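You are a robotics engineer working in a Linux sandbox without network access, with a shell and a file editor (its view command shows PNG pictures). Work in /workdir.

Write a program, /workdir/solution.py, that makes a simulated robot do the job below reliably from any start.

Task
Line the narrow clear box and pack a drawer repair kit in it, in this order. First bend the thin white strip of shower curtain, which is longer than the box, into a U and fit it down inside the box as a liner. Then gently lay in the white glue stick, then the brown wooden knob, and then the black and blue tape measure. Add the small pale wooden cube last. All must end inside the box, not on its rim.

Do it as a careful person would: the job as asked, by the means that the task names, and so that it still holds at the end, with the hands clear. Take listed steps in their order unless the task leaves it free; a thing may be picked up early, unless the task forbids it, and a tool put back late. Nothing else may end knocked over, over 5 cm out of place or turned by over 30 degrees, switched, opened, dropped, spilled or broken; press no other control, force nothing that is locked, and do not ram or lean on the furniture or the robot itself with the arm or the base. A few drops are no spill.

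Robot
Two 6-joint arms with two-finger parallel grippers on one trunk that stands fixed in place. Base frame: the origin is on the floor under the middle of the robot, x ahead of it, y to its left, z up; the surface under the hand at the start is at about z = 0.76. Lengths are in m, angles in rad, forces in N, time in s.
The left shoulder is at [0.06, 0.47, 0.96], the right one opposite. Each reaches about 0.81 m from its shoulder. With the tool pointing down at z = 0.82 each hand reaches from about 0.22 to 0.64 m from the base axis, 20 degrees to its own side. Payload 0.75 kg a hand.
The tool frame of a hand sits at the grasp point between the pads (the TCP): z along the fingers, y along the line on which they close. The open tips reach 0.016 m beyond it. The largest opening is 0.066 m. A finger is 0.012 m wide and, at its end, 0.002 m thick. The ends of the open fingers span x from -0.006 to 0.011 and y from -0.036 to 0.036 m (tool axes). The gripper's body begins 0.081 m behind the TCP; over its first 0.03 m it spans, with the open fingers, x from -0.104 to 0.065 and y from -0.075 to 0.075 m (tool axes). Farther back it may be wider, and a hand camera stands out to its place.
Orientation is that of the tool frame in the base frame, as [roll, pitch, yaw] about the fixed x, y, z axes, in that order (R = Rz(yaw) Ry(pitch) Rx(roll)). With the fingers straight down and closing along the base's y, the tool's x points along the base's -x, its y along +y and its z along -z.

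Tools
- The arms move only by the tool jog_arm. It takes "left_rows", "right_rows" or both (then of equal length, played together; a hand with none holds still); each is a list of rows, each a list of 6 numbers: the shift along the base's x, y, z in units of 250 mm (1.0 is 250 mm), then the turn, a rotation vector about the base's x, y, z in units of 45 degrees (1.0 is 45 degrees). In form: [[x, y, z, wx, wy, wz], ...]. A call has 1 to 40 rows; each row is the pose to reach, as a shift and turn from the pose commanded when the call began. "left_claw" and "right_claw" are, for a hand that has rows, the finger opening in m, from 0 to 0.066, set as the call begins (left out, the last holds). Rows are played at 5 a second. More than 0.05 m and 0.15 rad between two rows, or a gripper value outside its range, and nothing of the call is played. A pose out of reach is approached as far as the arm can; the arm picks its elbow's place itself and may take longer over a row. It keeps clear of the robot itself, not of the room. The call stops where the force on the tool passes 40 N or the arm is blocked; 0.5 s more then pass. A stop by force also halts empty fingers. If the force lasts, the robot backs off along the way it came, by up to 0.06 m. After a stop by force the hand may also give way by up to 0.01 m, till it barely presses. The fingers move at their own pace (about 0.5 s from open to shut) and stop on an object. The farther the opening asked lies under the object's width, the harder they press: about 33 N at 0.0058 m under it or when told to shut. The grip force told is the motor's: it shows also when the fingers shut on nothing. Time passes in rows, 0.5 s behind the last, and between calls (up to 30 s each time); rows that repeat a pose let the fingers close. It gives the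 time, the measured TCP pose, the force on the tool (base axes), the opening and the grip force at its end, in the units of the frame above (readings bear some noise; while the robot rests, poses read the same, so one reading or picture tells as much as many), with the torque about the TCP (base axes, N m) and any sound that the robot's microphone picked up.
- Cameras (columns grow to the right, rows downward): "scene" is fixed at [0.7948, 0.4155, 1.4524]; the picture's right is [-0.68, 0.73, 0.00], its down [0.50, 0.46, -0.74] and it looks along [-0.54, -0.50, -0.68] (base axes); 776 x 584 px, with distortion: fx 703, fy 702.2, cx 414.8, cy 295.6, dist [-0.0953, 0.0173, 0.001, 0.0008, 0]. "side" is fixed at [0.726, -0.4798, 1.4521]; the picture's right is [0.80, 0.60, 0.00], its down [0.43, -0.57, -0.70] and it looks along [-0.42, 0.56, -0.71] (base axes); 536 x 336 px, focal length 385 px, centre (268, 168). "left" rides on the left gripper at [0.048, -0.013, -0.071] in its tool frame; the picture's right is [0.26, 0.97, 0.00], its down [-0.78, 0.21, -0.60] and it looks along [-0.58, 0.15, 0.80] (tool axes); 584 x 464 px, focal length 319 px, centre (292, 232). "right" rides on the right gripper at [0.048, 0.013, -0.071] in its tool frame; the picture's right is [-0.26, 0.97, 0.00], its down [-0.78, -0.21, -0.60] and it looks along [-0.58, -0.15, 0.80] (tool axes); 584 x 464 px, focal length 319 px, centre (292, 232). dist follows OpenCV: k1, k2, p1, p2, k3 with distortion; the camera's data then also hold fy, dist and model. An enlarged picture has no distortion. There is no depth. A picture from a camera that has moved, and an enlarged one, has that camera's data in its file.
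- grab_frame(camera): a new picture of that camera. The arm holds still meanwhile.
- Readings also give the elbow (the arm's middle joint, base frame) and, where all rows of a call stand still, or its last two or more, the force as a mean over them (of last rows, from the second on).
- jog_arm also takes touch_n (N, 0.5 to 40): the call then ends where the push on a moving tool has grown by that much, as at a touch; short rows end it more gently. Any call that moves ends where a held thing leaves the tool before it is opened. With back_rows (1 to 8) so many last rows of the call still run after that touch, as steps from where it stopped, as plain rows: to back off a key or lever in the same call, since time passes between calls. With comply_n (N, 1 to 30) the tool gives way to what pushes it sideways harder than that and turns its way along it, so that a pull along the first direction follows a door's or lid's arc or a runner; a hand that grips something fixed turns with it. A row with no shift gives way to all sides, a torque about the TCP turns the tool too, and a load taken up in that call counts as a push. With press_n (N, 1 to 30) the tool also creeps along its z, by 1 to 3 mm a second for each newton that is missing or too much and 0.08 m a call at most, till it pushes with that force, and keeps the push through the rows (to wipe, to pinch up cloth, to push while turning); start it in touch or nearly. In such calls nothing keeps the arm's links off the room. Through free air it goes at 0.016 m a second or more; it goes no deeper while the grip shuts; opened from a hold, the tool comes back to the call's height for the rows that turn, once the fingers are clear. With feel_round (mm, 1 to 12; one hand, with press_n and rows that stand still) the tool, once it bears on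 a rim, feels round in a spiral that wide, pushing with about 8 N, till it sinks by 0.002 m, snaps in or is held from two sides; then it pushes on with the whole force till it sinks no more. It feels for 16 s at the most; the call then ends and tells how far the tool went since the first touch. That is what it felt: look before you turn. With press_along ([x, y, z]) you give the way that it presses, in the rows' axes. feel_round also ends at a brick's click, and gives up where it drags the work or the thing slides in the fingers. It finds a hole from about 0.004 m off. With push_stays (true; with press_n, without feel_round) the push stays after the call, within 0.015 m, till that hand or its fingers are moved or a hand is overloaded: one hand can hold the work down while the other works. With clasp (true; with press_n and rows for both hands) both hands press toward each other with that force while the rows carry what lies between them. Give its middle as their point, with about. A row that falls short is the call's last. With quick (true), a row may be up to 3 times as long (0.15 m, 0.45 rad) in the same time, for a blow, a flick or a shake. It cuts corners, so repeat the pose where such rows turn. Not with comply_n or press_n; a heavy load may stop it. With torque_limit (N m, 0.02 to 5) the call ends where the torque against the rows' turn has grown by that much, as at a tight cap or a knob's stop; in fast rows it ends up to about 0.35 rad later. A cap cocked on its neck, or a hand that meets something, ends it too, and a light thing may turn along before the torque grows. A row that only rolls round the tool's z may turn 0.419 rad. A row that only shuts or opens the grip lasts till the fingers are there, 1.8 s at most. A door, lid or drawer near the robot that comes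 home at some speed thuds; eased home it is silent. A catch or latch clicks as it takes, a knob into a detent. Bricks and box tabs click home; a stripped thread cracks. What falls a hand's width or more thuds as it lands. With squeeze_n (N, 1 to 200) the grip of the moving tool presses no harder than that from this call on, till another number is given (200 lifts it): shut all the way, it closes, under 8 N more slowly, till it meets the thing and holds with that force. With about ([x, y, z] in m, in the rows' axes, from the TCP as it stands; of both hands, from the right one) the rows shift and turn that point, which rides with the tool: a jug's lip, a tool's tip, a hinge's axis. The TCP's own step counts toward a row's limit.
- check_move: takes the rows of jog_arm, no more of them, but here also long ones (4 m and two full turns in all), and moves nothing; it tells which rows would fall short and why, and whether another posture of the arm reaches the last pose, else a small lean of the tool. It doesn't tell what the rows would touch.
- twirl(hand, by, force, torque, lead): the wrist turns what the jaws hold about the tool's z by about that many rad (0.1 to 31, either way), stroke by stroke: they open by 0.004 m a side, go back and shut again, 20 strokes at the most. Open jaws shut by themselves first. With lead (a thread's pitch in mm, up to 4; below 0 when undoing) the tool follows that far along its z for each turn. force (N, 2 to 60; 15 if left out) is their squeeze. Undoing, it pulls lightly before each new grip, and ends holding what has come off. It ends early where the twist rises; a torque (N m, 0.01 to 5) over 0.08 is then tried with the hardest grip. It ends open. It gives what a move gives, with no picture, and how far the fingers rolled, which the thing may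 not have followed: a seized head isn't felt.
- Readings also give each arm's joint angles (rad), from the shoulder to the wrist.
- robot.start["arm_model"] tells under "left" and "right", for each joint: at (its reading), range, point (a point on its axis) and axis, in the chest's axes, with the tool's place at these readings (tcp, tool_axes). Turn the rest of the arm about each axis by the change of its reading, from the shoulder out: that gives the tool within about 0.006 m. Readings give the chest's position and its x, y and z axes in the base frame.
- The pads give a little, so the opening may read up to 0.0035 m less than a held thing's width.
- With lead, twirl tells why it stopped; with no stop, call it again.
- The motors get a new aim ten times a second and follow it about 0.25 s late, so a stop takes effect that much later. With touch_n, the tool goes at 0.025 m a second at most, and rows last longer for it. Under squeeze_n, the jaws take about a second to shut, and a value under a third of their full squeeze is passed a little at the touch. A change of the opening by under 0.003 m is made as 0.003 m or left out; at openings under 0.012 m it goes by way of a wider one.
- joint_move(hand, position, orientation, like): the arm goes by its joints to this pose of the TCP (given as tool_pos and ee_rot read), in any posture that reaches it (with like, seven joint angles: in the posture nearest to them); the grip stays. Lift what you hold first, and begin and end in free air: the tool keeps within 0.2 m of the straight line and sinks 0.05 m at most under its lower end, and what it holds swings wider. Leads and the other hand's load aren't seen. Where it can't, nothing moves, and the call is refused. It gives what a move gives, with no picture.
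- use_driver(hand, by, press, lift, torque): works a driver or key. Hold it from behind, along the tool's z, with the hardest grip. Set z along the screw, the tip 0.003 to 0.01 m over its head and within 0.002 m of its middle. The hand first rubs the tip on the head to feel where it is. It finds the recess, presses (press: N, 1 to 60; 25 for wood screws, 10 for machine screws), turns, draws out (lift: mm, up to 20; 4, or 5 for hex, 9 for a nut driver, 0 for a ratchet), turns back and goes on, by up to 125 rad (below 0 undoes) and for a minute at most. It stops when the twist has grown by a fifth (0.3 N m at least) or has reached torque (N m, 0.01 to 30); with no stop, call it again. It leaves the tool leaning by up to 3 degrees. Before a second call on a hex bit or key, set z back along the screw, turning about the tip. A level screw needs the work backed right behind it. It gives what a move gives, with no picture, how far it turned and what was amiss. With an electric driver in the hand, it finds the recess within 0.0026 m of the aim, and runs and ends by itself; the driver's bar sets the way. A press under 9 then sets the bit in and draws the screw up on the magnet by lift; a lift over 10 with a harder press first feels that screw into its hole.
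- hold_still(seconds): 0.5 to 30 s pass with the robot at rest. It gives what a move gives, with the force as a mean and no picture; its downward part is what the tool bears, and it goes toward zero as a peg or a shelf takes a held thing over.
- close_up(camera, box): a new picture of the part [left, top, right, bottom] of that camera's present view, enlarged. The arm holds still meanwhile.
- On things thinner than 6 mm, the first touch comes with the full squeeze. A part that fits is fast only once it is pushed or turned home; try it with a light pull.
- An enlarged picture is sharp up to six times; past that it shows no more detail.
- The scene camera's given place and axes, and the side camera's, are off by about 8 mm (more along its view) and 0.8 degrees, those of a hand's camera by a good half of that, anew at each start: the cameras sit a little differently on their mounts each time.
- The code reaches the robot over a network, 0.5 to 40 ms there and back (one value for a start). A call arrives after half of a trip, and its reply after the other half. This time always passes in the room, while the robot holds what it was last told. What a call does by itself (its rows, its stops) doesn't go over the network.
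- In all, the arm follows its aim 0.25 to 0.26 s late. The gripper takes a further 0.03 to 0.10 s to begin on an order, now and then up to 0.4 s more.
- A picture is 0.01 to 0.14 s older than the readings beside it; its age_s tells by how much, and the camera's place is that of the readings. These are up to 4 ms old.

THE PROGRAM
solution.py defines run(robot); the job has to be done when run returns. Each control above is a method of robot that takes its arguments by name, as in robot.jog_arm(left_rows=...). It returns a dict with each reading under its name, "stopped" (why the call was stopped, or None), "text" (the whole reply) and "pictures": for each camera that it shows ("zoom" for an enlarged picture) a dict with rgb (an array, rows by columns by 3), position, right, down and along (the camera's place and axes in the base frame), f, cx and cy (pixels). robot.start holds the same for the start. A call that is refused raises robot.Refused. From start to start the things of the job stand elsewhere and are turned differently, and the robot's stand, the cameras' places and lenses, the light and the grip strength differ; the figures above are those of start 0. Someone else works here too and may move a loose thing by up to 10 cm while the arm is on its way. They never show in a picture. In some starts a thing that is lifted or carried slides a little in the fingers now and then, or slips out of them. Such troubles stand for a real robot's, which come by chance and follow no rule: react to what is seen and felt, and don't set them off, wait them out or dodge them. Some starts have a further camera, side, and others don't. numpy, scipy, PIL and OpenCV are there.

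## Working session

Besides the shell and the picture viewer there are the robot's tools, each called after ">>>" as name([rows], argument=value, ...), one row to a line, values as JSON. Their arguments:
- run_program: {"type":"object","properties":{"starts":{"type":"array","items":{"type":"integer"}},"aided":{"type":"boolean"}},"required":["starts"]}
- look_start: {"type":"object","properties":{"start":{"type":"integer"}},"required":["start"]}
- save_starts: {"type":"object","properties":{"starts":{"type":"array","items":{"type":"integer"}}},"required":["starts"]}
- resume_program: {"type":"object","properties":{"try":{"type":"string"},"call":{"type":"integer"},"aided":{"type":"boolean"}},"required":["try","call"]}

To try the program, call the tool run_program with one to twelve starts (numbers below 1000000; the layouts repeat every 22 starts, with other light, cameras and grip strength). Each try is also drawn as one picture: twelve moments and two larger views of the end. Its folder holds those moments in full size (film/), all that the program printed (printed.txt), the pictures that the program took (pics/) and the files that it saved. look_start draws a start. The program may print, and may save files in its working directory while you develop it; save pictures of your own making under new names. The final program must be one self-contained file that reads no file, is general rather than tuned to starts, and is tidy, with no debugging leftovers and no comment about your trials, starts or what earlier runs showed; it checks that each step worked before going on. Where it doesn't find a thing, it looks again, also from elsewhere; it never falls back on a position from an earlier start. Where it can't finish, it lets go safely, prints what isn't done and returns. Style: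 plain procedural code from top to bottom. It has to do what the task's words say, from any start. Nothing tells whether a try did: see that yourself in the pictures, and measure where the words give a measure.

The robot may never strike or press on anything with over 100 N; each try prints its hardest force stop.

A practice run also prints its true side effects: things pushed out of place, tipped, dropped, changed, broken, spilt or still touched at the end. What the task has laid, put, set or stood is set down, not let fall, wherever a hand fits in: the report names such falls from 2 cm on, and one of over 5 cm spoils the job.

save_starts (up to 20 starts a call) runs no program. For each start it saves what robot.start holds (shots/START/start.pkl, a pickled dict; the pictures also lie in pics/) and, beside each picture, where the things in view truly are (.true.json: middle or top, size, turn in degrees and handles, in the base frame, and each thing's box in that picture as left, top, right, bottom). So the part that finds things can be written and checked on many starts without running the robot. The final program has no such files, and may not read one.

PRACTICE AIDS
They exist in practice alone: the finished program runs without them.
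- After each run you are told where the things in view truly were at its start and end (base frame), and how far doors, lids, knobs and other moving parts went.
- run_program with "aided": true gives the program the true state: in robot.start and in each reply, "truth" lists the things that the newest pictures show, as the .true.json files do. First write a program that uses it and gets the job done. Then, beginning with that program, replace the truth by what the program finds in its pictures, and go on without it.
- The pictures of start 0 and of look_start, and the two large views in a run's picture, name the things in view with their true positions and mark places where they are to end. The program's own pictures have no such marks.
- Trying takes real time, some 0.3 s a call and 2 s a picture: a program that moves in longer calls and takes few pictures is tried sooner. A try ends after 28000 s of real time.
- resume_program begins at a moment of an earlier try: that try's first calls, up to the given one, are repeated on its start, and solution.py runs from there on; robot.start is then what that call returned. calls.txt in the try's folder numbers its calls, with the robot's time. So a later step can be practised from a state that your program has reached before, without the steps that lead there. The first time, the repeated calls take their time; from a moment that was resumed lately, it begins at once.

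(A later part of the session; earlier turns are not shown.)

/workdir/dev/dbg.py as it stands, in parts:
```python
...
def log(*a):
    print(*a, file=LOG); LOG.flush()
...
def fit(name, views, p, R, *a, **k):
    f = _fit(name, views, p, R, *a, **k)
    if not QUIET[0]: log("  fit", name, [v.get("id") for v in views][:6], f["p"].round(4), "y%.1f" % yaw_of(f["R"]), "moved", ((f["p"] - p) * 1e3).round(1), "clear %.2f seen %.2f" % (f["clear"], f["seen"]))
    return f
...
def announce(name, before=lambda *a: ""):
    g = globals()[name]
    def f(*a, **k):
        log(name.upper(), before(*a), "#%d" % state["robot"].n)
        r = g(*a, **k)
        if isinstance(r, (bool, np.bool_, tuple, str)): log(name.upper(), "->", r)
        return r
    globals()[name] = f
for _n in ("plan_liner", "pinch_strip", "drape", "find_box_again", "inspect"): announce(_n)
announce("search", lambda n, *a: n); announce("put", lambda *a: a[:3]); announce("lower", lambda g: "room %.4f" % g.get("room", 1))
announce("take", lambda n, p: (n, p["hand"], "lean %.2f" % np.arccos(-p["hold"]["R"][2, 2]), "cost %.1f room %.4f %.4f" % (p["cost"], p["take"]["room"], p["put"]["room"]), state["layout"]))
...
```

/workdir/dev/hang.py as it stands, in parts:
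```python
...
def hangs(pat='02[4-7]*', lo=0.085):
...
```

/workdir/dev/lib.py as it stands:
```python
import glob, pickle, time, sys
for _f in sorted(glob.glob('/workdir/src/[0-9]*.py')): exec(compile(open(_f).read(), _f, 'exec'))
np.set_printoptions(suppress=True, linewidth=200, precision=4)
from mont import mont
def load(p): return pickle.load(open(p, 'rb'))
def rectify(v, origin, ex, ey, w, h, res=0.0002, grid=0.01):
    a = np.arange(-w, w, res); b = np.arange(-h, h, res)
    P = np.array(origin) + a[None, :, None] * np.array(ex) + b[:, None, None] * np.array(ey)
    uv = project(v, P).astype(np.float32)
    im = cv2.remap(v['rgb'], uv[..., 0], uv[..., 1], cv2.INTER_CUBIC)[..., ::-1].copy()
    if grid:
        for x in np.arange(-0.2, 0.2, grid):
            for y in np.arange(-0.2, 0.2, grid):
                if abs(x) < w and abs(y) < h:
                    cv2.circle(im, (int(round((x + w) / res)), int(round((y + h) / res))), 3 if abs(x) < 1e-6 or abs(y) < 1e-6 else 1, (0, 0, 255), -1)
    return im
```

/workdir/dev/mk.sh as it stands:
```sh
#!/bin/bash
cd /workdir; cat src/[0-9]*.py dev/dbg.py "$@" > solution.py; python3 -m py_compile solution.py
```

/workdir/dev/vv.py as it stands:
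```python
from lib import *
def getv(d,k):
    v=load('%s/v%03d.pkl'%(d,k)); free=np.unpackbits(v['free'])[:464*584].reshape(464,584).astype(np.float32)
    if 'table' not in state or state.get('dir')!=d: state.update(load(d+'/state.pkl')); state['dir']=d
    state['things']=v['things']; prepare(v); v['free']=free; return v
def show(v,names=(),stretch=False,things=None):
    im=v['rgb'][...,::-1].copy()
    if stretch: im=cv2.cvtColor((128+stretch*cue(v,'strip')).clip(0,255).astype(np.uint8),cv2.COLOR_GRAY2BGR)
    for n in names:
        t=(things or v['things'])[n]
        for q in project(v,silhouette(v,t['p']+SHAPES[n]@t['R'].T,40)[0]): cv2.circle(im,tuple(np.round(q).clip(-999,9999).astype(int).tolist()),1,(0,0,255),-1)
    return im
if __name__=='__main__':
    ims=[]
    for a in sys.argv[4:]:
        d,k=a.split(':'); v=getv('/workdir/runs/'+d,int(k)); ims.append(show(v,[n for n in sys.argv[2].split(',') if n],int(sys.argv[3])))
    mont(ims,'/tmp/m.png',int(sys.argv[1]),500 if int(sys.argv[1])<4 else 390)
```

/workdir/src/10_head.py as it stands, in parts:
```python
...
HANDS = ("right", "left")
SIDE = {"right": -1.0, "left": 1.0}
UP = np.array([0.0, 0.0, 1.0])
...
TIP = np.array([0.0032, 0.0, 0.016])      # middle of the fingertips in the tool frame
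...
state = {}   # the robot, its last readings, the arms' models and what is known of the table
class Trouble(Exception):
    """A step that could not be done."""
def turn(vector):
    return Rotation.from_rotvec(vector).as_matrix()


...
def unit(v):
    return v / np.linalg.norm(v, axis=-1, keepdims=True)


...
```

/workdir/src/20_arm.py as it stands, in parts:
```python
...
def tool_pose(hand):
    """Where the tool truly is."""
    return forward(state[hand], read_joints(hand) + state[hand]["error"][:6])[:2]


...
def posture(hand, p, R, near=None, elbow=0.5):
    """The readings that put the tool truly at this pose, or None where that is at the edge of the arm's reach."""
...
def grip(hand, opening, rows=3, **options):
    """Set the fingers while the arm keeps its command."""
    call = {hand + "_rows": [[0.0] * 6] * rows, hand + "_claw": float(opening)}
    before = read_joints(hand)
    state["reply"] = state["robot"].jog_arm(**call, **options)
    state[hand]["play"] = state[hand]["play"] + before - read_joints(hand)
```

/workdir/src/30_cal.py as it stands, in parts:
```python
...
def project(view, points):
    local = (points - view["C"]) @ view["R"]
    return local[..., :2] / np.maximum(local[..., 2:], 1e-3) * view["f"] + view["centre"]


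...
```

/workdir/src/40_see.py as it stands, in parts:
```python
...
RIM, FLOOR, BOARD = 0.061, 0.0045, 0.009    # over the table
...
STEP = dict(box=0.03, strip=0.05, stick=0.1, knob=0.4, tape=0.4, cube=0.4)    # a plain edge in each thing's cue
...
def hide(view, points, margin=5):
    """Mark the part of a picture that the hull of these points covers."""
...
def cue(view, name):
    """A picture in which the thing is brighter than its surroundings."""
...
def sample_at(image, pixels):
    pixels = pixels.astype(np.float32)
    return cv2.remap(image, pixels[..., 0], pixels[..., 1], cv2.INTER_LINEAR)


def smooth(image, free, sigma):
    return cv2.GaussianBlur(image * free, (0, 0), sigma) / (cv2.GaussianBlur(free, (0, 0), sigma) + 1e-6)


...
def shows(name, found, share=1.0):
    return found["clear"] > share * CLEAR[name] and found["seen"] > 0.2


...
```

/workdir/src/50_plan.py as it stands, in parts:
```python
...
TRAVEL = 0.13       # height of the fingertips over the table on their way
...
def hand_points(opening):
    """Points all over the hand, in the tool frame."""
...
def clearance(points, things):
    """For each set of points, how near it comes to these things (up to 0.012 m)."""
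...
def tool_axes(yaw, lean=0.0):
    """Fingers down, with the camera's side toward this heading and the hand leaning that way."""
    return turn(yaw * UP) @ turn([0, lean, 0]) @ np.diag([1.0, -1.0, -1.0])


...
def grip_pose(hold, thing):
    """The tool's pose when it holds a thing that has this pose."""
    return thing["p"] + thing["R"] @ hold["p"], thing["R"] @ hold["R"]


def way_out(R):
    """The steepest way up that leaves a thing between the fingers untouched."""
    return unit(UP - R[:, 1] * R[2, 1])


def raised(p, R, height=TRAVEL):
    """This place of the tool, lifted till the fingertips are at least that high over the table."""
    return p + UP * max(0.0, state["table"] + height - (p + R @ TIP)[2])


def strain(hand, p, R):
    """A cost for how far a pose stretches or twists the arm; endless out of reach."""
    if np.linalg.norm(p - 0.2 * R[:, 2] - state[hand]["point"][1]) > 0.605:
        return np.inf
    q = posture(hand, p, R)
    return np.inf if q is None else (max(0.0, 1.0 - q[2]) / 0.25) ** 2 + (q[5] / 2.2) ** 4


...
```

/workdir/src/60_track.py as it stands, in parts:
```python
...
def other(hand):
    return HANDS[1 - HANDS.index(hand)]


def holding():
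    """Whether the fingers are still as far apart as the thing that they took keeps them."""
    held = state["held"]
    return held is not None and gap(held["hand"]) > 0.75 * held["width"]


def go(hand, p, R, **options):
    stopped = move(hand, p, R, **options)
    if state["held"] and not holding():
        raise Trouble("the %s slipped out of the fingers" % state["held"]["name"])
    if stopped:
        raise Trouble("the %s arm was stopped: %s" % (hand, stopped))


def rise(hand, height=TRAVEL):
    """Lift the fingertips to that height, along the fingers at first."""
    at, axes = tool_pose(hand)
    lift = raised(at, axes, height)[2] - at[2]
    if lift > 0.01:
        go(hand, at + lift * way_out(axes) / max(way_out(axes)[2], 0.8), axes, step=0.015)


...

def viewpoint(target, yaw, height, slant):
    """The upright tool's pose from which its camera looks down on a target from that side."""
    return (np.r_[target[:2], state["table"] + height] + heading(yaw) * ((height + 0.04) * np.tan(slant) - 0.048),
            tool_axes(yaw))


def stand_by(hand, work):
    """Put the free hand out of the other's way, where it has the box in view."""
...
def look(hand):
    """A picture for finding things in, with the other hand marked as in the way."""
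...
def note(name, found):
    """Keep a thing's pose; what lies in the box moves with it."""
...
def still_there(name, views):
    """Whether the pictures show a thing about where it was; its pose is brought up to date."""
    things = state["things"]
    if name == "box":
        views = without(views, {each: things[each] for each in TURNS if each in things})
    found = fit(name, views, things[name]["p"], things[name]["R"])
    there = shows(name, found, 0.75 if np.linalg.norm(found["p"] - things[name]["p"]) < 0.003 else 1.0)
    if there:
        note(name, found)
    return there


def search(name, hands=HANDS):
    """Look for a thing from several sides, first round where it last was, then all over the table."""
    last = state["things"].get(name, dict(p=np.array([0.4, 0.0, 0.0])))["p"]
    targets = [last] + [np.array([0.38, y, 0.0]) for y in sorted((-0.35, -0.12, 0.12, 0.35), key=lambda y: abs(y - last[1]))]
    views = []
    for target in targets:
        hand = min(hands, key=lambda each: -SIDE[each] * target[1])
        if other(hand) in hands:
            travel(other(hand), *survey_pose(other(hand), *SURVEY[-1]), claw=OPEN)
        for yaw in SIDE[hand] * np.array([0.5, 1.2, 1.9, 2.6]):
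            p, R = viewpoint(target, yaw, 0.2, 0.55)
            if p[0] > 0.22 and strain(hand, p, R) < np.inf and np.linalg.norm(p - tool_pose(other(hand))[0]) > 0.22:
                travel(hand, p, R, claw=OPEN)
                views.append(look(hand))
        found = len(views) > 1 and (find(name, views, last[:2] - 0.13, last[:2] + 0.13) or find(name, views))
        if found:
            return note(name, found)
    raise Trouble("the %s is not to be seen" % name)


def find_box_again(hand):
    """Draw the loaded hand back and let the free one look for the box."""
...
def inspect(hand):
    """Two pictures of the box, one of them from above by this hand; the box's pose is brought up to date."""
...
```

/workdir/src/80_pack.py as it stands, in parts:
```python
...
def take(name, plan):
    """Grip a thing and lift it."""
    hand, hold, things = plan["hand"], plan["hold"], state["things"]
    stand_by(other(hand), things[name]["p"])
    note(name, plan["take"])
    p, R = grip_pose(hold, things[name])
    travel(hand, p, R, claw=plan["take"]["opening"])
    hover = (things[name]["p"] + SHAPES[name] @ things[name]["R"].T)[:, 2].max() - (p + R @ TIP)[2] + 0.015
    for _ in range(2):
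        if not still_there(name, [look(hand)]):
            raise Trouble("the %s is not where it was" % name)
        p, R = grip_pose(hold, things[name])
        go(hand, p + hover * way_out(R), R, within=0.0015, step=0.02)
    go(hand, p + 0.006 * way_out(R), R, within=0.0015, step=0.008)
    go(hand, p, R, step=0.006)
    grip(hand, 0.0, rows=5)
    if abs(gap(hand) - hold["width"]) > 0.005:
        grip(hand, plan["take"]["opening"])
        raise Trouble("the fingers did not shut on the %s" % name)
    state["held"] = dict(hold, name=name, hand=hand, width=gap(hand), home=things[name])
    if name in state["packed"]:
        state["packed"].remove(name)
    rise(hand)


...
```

View /tmp/m.png

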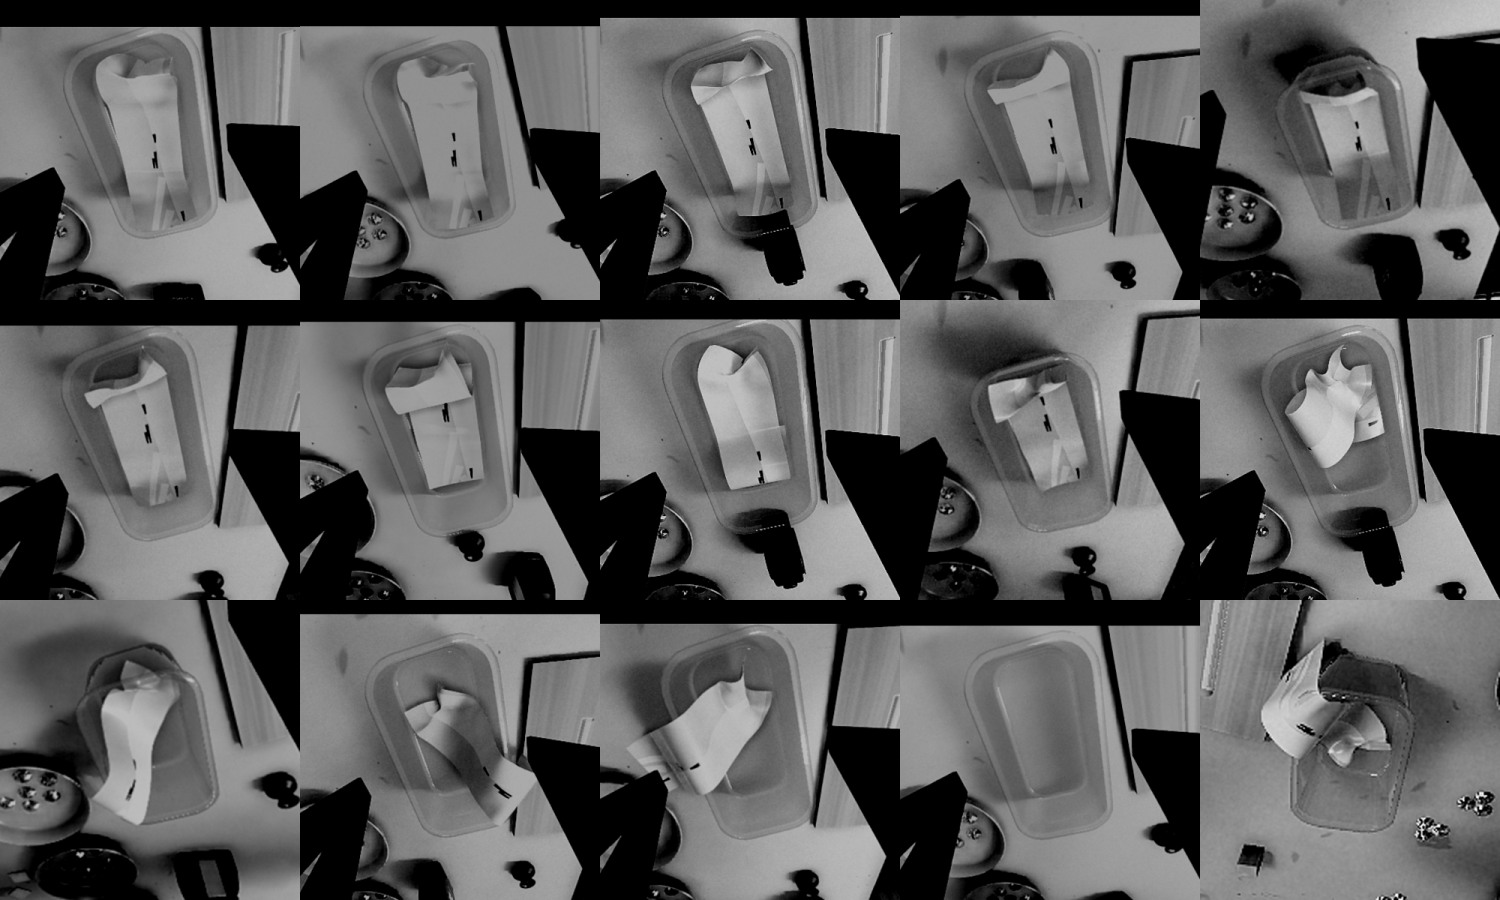

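```bash
cd /workdir; grep -E "move r|STOP" runs/026_start8/log.txt | tail -16 | cut -c1-140; grep -E "move r" runs/027_start8/log.txt | tail -50 | awk '{for(i=1;i<=NF;i++) if($i=="gap") printf "%s ", $(i+1)}'; echo; for s in 3 4 10 14; do grep -E "move r" runs/027_start$s/log.txt | tail -50 | awk '{for(i=1;i<=NF;i++) if($i=="gap") printf "%s ", $(i+1)}' | tr ' ' '\n' | uniq | tr '\n' ' '; echo; done
```

```text
  move r [ 0.304 -0.211  0.067] err [ 0.9  1.2 -0.7] 0.3 F [-1. -0. -9.] gap 0.0016 #85 
  move r [ 0.364 -0.207  0.262] err [ 1.9  3.3 -3.3] 0.6 F [-12. -13.  -7.] gap 0.0016 #86 
  move r [0.391 0.037 0.26 ] err [-0.6 -0.2 -0.3] 0.2 F [ 1.  1. -2.] gap 0.0016 #91 
  move r [0.391 0.037 0.203] err [-0.6 -0.2 -1.6] 0.4 F [1. 2. 5.] gap 0.0016 #94 
  move r [ 0.399 -0.012  0.185] err [-0.7  0.1  7.4] 0.8 F [10. 11. -6.] gap 0.0016 #95 
  move r [ 0.406 -0.052  0.164] err [-0.3 -0.5  1.2] 0.2 F [10. 10. -6.] gap 0.0016 #96 
  move r [ 0.411 -0.083  0.131] err [ 1.4 -0.6 -0.5] 0.2 F [2. 1. 5.] gap 0.0016 #101 
  move r [ 0.414 -0.098  0.096] err [-0.3 -1.2 -0.9] 0.4 F [-10. -11.  -0.] gap 0.0016 #104 
  move r [ 0.416 -0.109  0.049] err [-0.8 -0.8  0.8] 0.5 F [ -8. -11.   2.] gap 0.0016 #107 
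  move r [ 0.416 -0.109  0.109] err [1.5 1.3 1.9] 0.3 F [-1. -0. -8.] gap 0.0016 #110 
  move r [ 0.414 -0.098  0.286] err [2.4 2.6 1. ] 0.4 F [ 0.  1. -7.] gap 0.0016 #111 
  move r [0.39  0.037 0.26 ] err [-0.2  0.1 -4.6] 0.5 F [0. 1. 3.] gap 0.0016 #116 
  move r [0.39  0.037 0.218] err [-0.2 -0.7  0. ] 0.5 F [2. 0. 5.] gap 0.0016 #119 
  move r [ 0.4   -0.017  0.2  ] err [-0.5  0.7  7.5] 1.0 F [10. 12. -4.] gap 0.0016 #120 
STOP call 121 stopped in row 6 (right hand): the held thing left the tool; the commanded pose is now the measured one | right joints allow a
  move r [ 0.407 -0.061  0.176] err [-0.4 -1.3  0.5] 0.4 F [ 3.  2. -0.] gap 0.0 #121 stopped in row 6 (right hand): the held thing left the
0.0203 0.0203 0.0203 0.0203 0.0016 0.0016 0.0016 0.0016 0.0016 0.0016 0.0016 0.0016 0.0016 0.0016 0.0016 0.0016 0.0016 0.0016 0.0016 0.0016 0.0016 0.0016 0.0016 0.0016 0.0016 0.0016 0.0016 0.0016 0.0016 0.0016 0.0016 0.0016 0.0016 0.0016 0.0016 0.0016 0.0016 0.0016 0.0016 0.0016 0.0016 0.0016 0.0016 0.0016 0.0016 0.0016 0.0117 0.0117 0.0659 0.0659 
0.02 0.0016 0.0014 0.0124 0.066 
0.0198 0.0015 0.0117 0.066 
0.0016 0.0014 0.0016 0.0115 0.0655 
0.0201 0.0012 0.0123 0.066 
```

```bash
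cd /workdir/dev; cat > t13.py <<'E'
from vv import *
def trace_strip(view, start, end, across, slack, sags, step):
    at_start, at_end, sag = (grid.reshape(-1, 1, 1) for grid in np.meshgrid(
        np.arange(-slack, slack, 0.0015), np.arange(-0.012, 0.013, 0.002), sags))
    t = np.linspace(0.0, 1, 20)[:, None]
    line = start + t * (end - start) + (at_start * (1 - t) + at_end * t) * across - sag * UP
    image = smooth(cue(view, "strip"), view["free"], 1.0)
    steps = [sample_at(image, project(view, line + side * 0.028 * across)) - sample_at(image, project(view, line + side * 0.032 * across))
             for side in (-1, 1)]
    scores = np.tanh(np.array(steps) / step).mean(axis=2).min(axis=0)
    k=scores.argmax()
    return at_start.flat[k], scores[k], at_end.flat[k], sag.flat[k]
for a in "024_start1:6 024_start2:6 024_start4:6 024_start8:6 025_start12:6 025_start10:17 027_start3:26 027_start4:26 027_start8:26 027_start10:30 027_start14:25 026_start14:55 026_start4:28 024_start16:6 025_start8:6 026_start10:23 025_start2:24".split():
    d,k=a.split(':'); o=a
    for kk in (int(k),):
        v=getv('/workdir/runs/'+d,kk); ob=v['things']['box']; B=ob['R'] if ob['R'][1,0]>0 else ob['R']@turn(np.pi*UP)
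        for st in (0.05,0.1):
            r=trace_strip(v,ob['p']+0.055*B[:,0]+FLOOR*UP,ob['p']-0.015*B[:,0]+FLOOR*UP,B[:,1],0.008,(0,-0.005,-0.01),st)
            o+=' | off %.0f score %.2f %.0f %.0f'%(r[0]*1e3,r[1],r[2]*1e3,r[3]*1e3)
    print(o)
E
python3 t13.py
```

```text
024_start1:6 | off -5 score 1.00 0 0 | off -5 score 0.96 2 -5
024_start2:6 | off -5 score 1.00 2 0 | off -5 score 0.97 0 0
024_start4:6 | off -2 score 1.00 -2 0 | off -2 score 0.98 -2 0
024_start8:6 | off -2 score 0.97 -2 0 | off -2 score 0.94 -2 0
025_start12:6 | off 4 score 0.98 4 0 | off 5 score 0.95 4 0
025_start10:17 | off -2 score 1.00 -2 0 | off -2 score 0.97 -2 0
027_start3:26 | off -4 score 0.97 0 0 | off -4 score 0.92 0 0
027_start4:26 | off -2 score 0.87 0 -10 | off -2 score 0.71 0 -10
027_start8:26 | off 1 score 0.96 2 0 | off 1 score 0.92 2 0
027_start10:30 | off -5 score 0.92 0 0 | off -5 score 0.88 2 0
027_start14:25 | off 1 score 1.00 0 0 | off 1 score 0.97 0 0
026_start14:55 | off 1 score 0.96 0 0 | off 2 score 0.92 -2 0
026_start4:28 | off 1 score 0.38 2 -10 | off -1 score 0.28 4 -10
024_start16:6 | off 4 score 0.33 4 0 | off 4 score 0.18 4 0
025_start8:6 | off -7 score 0.14 4 -10 | off -7 score 0.12 4 -10
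026_start10:23 | off -2 score 0.17 0 -10 | off -2 score 0.09 0 -10
025_start2:24 | off -4 score 0.16 2 -10 | off -4 score 0.12 2 -10
```

```bash
cd /workdir; cat > src/70_liner.py <<'E'


# ---------------------------------------------------------------- the liner

PINCH = 0.02    # opening from which the strip is gathered up
DRAPE = [   # the fingertips' way along the box, their height over the table, and how far the hand tilts back
    (0.09, 0.26, 1.05), (0.09, 0.195, 1.05), (0.045, 0.176, 0.87), (0.005, 0.156, 0.7), (-0.022, 0.118, 0.5),
    (-0.04, 0.068, 0.26), (-0.058, 0.049, 0.09)]


def at_tips(tips, R):
    return tips - R @ TIP, R


def pinch_pose(end, flip, lean):
    """The tool's pose for gathering up one end of the strip, with the corners of the fingertips on the table."""
    strip = state["things"]["strip"]
    along = end * strip["R"][:, 0]
    R = tool_axes(np.arctan2(along[1], along[0]) + flip * np.pi / 2, lean)
    return at_tips(strip["p"] - along * (0.092 - PINCH / 2) + 0.005 * abs(np.sin(lean)) * UP, R)


def hang_pose(end, flip, lean):
    p, R = pinch_pose(end, flip, lean)
    return p + 0.26 * UP + 0.08 * end * state["things"]["strip"]["R"][:, 0], R


def lengthwise(hand):
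    """The direction along the box that leads away from this hand's shoulder."""
    along = state["things"]["box"]["R"][:, 0]
    return -SIDE[hand] * np.sign(along[1]) * along


def drape_poses(hand, flip, lean):
    """The poses that hang the strip's free end past the box's far rim and draw it back down into a U; and their cost."""
    box, away = state["things"]["box"], lengthwise(hand)
    R = tool_axes(np.arctan2(away[1], away[0]) + flip * np.pi / 2, lean)
    poses, total = [], 0.0
    for along, height, tilt in DRAPE:
        options = [(at_tips(box["p"] + along * away + height * UP, turn(np.cross(away, UP) * (tilt + more)) @ R), more)
                   for more in (0.0, 0.15, 0.3, 0.45)]
        costs = [strain(hand, *pose) + (more / 0.2) ** 2 for pose, more in options]
        poses.append(options[np.argmin(costs)][0])
        total += min(costs) / 3
        if total == np.inf:
            break
    return poses, total


def plan_liner():
    """The hand, the strip's end, the side of the hand's camera and the lean with which the lining goes best."""
    best, plan, shell = np.inf, None, hand_points(PINCH)
    for hand, end, flip, lean in itertools.product(HANDS, (1, -1), (1, -1), (0.35, 0.5, 0.25, -0.35)):
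        p, R = pinch_pose(end, flip, lean)
        room = clearance(p + shell @ R.T, state["things"])
        cost = ((abs(lean) - 0.35) / 0.05) ** 2 + (max(0.0, 0.008 - room) / 0.002) ** 2 + strain(hand, p, R) + 3 * (lean < 0)
        cost += 30 * (p[0] > state["things"]["strip"]["p"][0])      # the near end lies flat and gathers best
        if cost < best and room > 0:
            cost += strain(hand, *hang_pose(end, flip, lean)) / 3 + drape_poses(hand, flip, 0.4 * lean)[1]
            if cost < best:
                best, plan = cost, (hand, end, flip, lean)
    if plan is None:
        raise Trouble("no arm reaches both the strip and the box")
    return plan


def pinch_strip(hand, end, flip, lean):
    """Gather up the strip's end and lift it till it hangs."""
    stand_by(other(hand), state["things"]["strip"]["p"])
    p, R = pinch_pose(end, flip, lean)
    travel(hand, p, R, claw=PINCH)
    go(hand, p + 0.04 * UP, R, within=0.003)
    if not still_there("strip", [look(hand), look(other(hand))]):
        raise Trouble("the strip is not where it was")
    p, R = pinch_pose(end, flip, lean)
    go(hand, p + 0.015 * UP, R, within=0.0015, step=0.015)
    go(hand, p - 0.007 * UP, R, step=0.005, pressing=True)
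    grip(hand, 0.0, rows=6)
    state["held"] = dict(name="strip", hand=hand, width=0.0004)
    top = hang_pose(end, flip, lean)[0]
    go(hand, p + 0.25 * (top - p), R, step=0.015)
    go(hand, top, R, step=0.02)


def trace_strip(view, start, end, across):
    """How far across the line from start to end the strip lies at its start, and how clearly both its edges show."""
    offset, drift, sag = (grid.reshape(-1, 1, 1) for grid in np.meshgrid(
        np.arange(-0.045, 0.046, 0.0015), np.arange(-0.01, 0.011, 0.002), np.arange(-0.008, 0.025, 0.008)))
    t = np.linspace(0, 1, 20)[:, None]
    path = start + offset * across + t * (end - start + (drift - 0.6 * offset) * across - sag * UP)
    image = smooth(cue(view, "strip"), view["free"], 1.0)
    inside, outside = (np.array([sample_at(image, project(view, path + side * half * across)) for side in (-1, 1)])
                       for half in (0.028, 0.032))
    scores = np.tanh((inside - outside) / STEP["strip"]).mean(axis=2)
    best = scores.sum(axis=0).argmax()
    return offset.flat[best], scores[:, best].min()


def skew_on_rim(hand, flip):
    """How far the held strip lies off the middle of the far rim, toward the hand's camera. None if the box is gone."""
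    view, (p, R), away = look(other(hand)), tool_pose(hand), lengthwise(hand)
    across, tips = flip * np.cross(UP, away), p + R @ TIP
    rim = state["things"]["box"]["p"] + 0.077 * away + RIM * UP
    offset, clear = trace_strip(view, rim, rim + 0.6 * (tips - rim), across)
    for place in (tips, rim + offset * across + 0.03 * away - 0.05 * UP):
        hide(view, np.array([each + side * 0.03 * across for each in (place, rim + offset * across) for side in (-1, 1)]))
    return (offset, clear) if still_there("box", [view]) else None


def drape(hand, flip, lean):
    """Lay the hanging strip over the box's far rim, lean the hand till it lies straight there, and draw it down."""
    for _ in range(7):
        poses, cost = drape_poses(hand, flip, lean)
        if cost == np.inf:
            raise Trouble("the box is out of the %s arm's reach" % hand)
        for k, pose in enumerate(poses):
            go(hand, *pose, step=0.009 if k else 0.02, within=0.003 if k in (0, 3, 5, 6) else None)
            if k in (3, 5):
                skew = skew_on_rim(hand, flip)
                if skew is None or abs(skew[0]) > 0.009 or skew[1] < 0.6:
                    break
                poses[k + 1:] = drape_poses(hand, flip, lean)[0][k + 1:] or poses[k + 1:]
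        else:
            return
        for pose in poses[k - 1::-1]:
            go(hand, *pose, step=0.012)
        if skew is None:
            find_box_again(hand)
        else:
            leans = np.linspace(lean + np.clip(skew[0] / 0.11, -0.25, 0.25), lean, 4)
            lean = next((each for each in leans if drape_poses(hand, flip, each)[1] < np.inf), lean)
    raise Trouble("the strip does not lie straight over the box")


def line_box():
    things = state["things"]
    for _ in range(5):
        hand, end, flip, lean = plan_liner()
        try:
            pinch_strip(hand, end, flip, lean)
            stand_by(other(hand), things["box"]["p"])
            drape(hand, flip, 0.4 * lean)
            state["held"] = None
            grip(hand, 0.012, rows=4)
            at, axes = tool_pose(hand)
            go(hand, at + 0.04 * UP, axes, step=0.008)
            view, floor, away = inspect(hand)[0], things["box"]["p"] + FLOOR * UP, lengthwise(hand)
            offset, clear = trace_strip(view, floor + 0.055 * away, floor - 0.015 * away, np.cross(UP, away))
            if abs(offset) > 0.012 or clear < 0.55:
                raise Trouble("the strip does not lie along the box's floor")
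            del things["strip"]
            return
        except Trouble as trouble:
            log("TROUBLE", trouble)
            if holding():
                raise
            state["held"] = None
            grip(hand, PINCH)
            search("strip")
    raise Trouble("the strip could not be laid in")
E
python3 - <<'E'
p='src/60_track.py'; s=open(p).read()
old=s[s.index("def rise("):s.index("def viewpoint(")]
new='''def within_reach(hand, p, R):
    """This place of the tool, drawn toward the shoulder as far as the arm needs to reach it."""
    inward = unit((state[hand]["point"][0] - p) * [1, 1, 0])
    return next((at for at in p + np.arange(0, 0.1, 0.01)[:, None] * inward if posture(hand, at, R) is not None), p)


def rise(hand, height=TRAVEL):
    """Lift the fingertips to that height, along the fingers at first."""
    at, axes = tool_pose(hand)
    for level, way in ((min(height, 0.075), way_out(axes)), (height, UP)):
        lift = raised(at, axes, level)[2] - at[2]
        if lift > 0.01:
            at = within_reach(hand, at + lift * way / max(way[2], 0.8), axes)
            go(hand, at, axes, step=0.015)


def travel(hand, p, R, **options):
    """Go to a pose by way of a height that clears everything on the table."""
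    rise(hand)
    go(hand, within_reach(hand, raised(p, R), R), R, **options)


'''
s=s.replace(old,new)
old=s[s.index("    found = fit(name, views, things[name][\"p\"], things[name][\"R\"])\n    there"):s.index("def search(")]
new='''    stays, moved = (fit(name, views, things[name]["p"], things[name]["R"], span) for span in (0.0025, 0.012))
    found = moved if moved["clear"] > stays["clear"] + 0.05 and shows(name, moved) else stays
    there = shows(name, found, 0.75)
    if there:
        note(name, found)
    return there


'''
s=s.replace(old,new)
open(p,'w').write(s)
p='src/80_pack.py'; s=open(p).read()
old=s[s.index("    for _ in range(2):\n        if not still_there(name"):s.index("    go(hand, p + 0.006 * way_out(R), R, within=0.0015, step=0.008)")]
new='''    go(hand, p + hover * way_out(R), R, within=0.002, step=0.02)
    if not still_there(name, [look(hand)]):
        raise Trouble("the %s is not where it was" % name)
    p, R = grip_pose(hold, things[name])
    go(hand, p + hover * way_out(R), R, within=0.0015, step=0.02)
'''
s=s.replace(old,new)
open(p,'w').write(s)
p='dev/dbg.py'; s=open(p).read()
s=s.replace('"drape", "find_box_again"','"skew_on_rim", "trace_strip", "find_box_again"').replace('announce("search"','announce("drape", lambda *a: a); announce("search"')
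s=s.replace('        log(name.upper(), before(*a), "#%d" % state["robot"].n)','        if name not in ("skew_on_rim", "trace_strip"): log(name.upper(), before(*a), "#%d" % state["robot"].n)')
open(p,'w').write(s)
E
dev/mk.sh
cat > dev/brief.sh <<'E'
#!/bin/bash
for f in /workdir/runs/$1/log.txt; do echo "== $(basename $(dirname $f))"; grep -E "STOP|TROUBLE|SLID|^SEARCH|TRACE_STRIP|Trouble|Error|FIND_BOX|${2:-XXXX}" $f | sed -E 's/np.float[0-9]+\(([-0-9]*\.[0-9]{0,3})[-0-9e]*\)/\1/g; s/TRACE_STRIP -> //; s/\(the readings.*//; s/; the commanded.*//' | cut -c1-130 | tr '\n' ';'; echo; done
E
chmod +x dev/brief.sh
```

```text
(no output)
```

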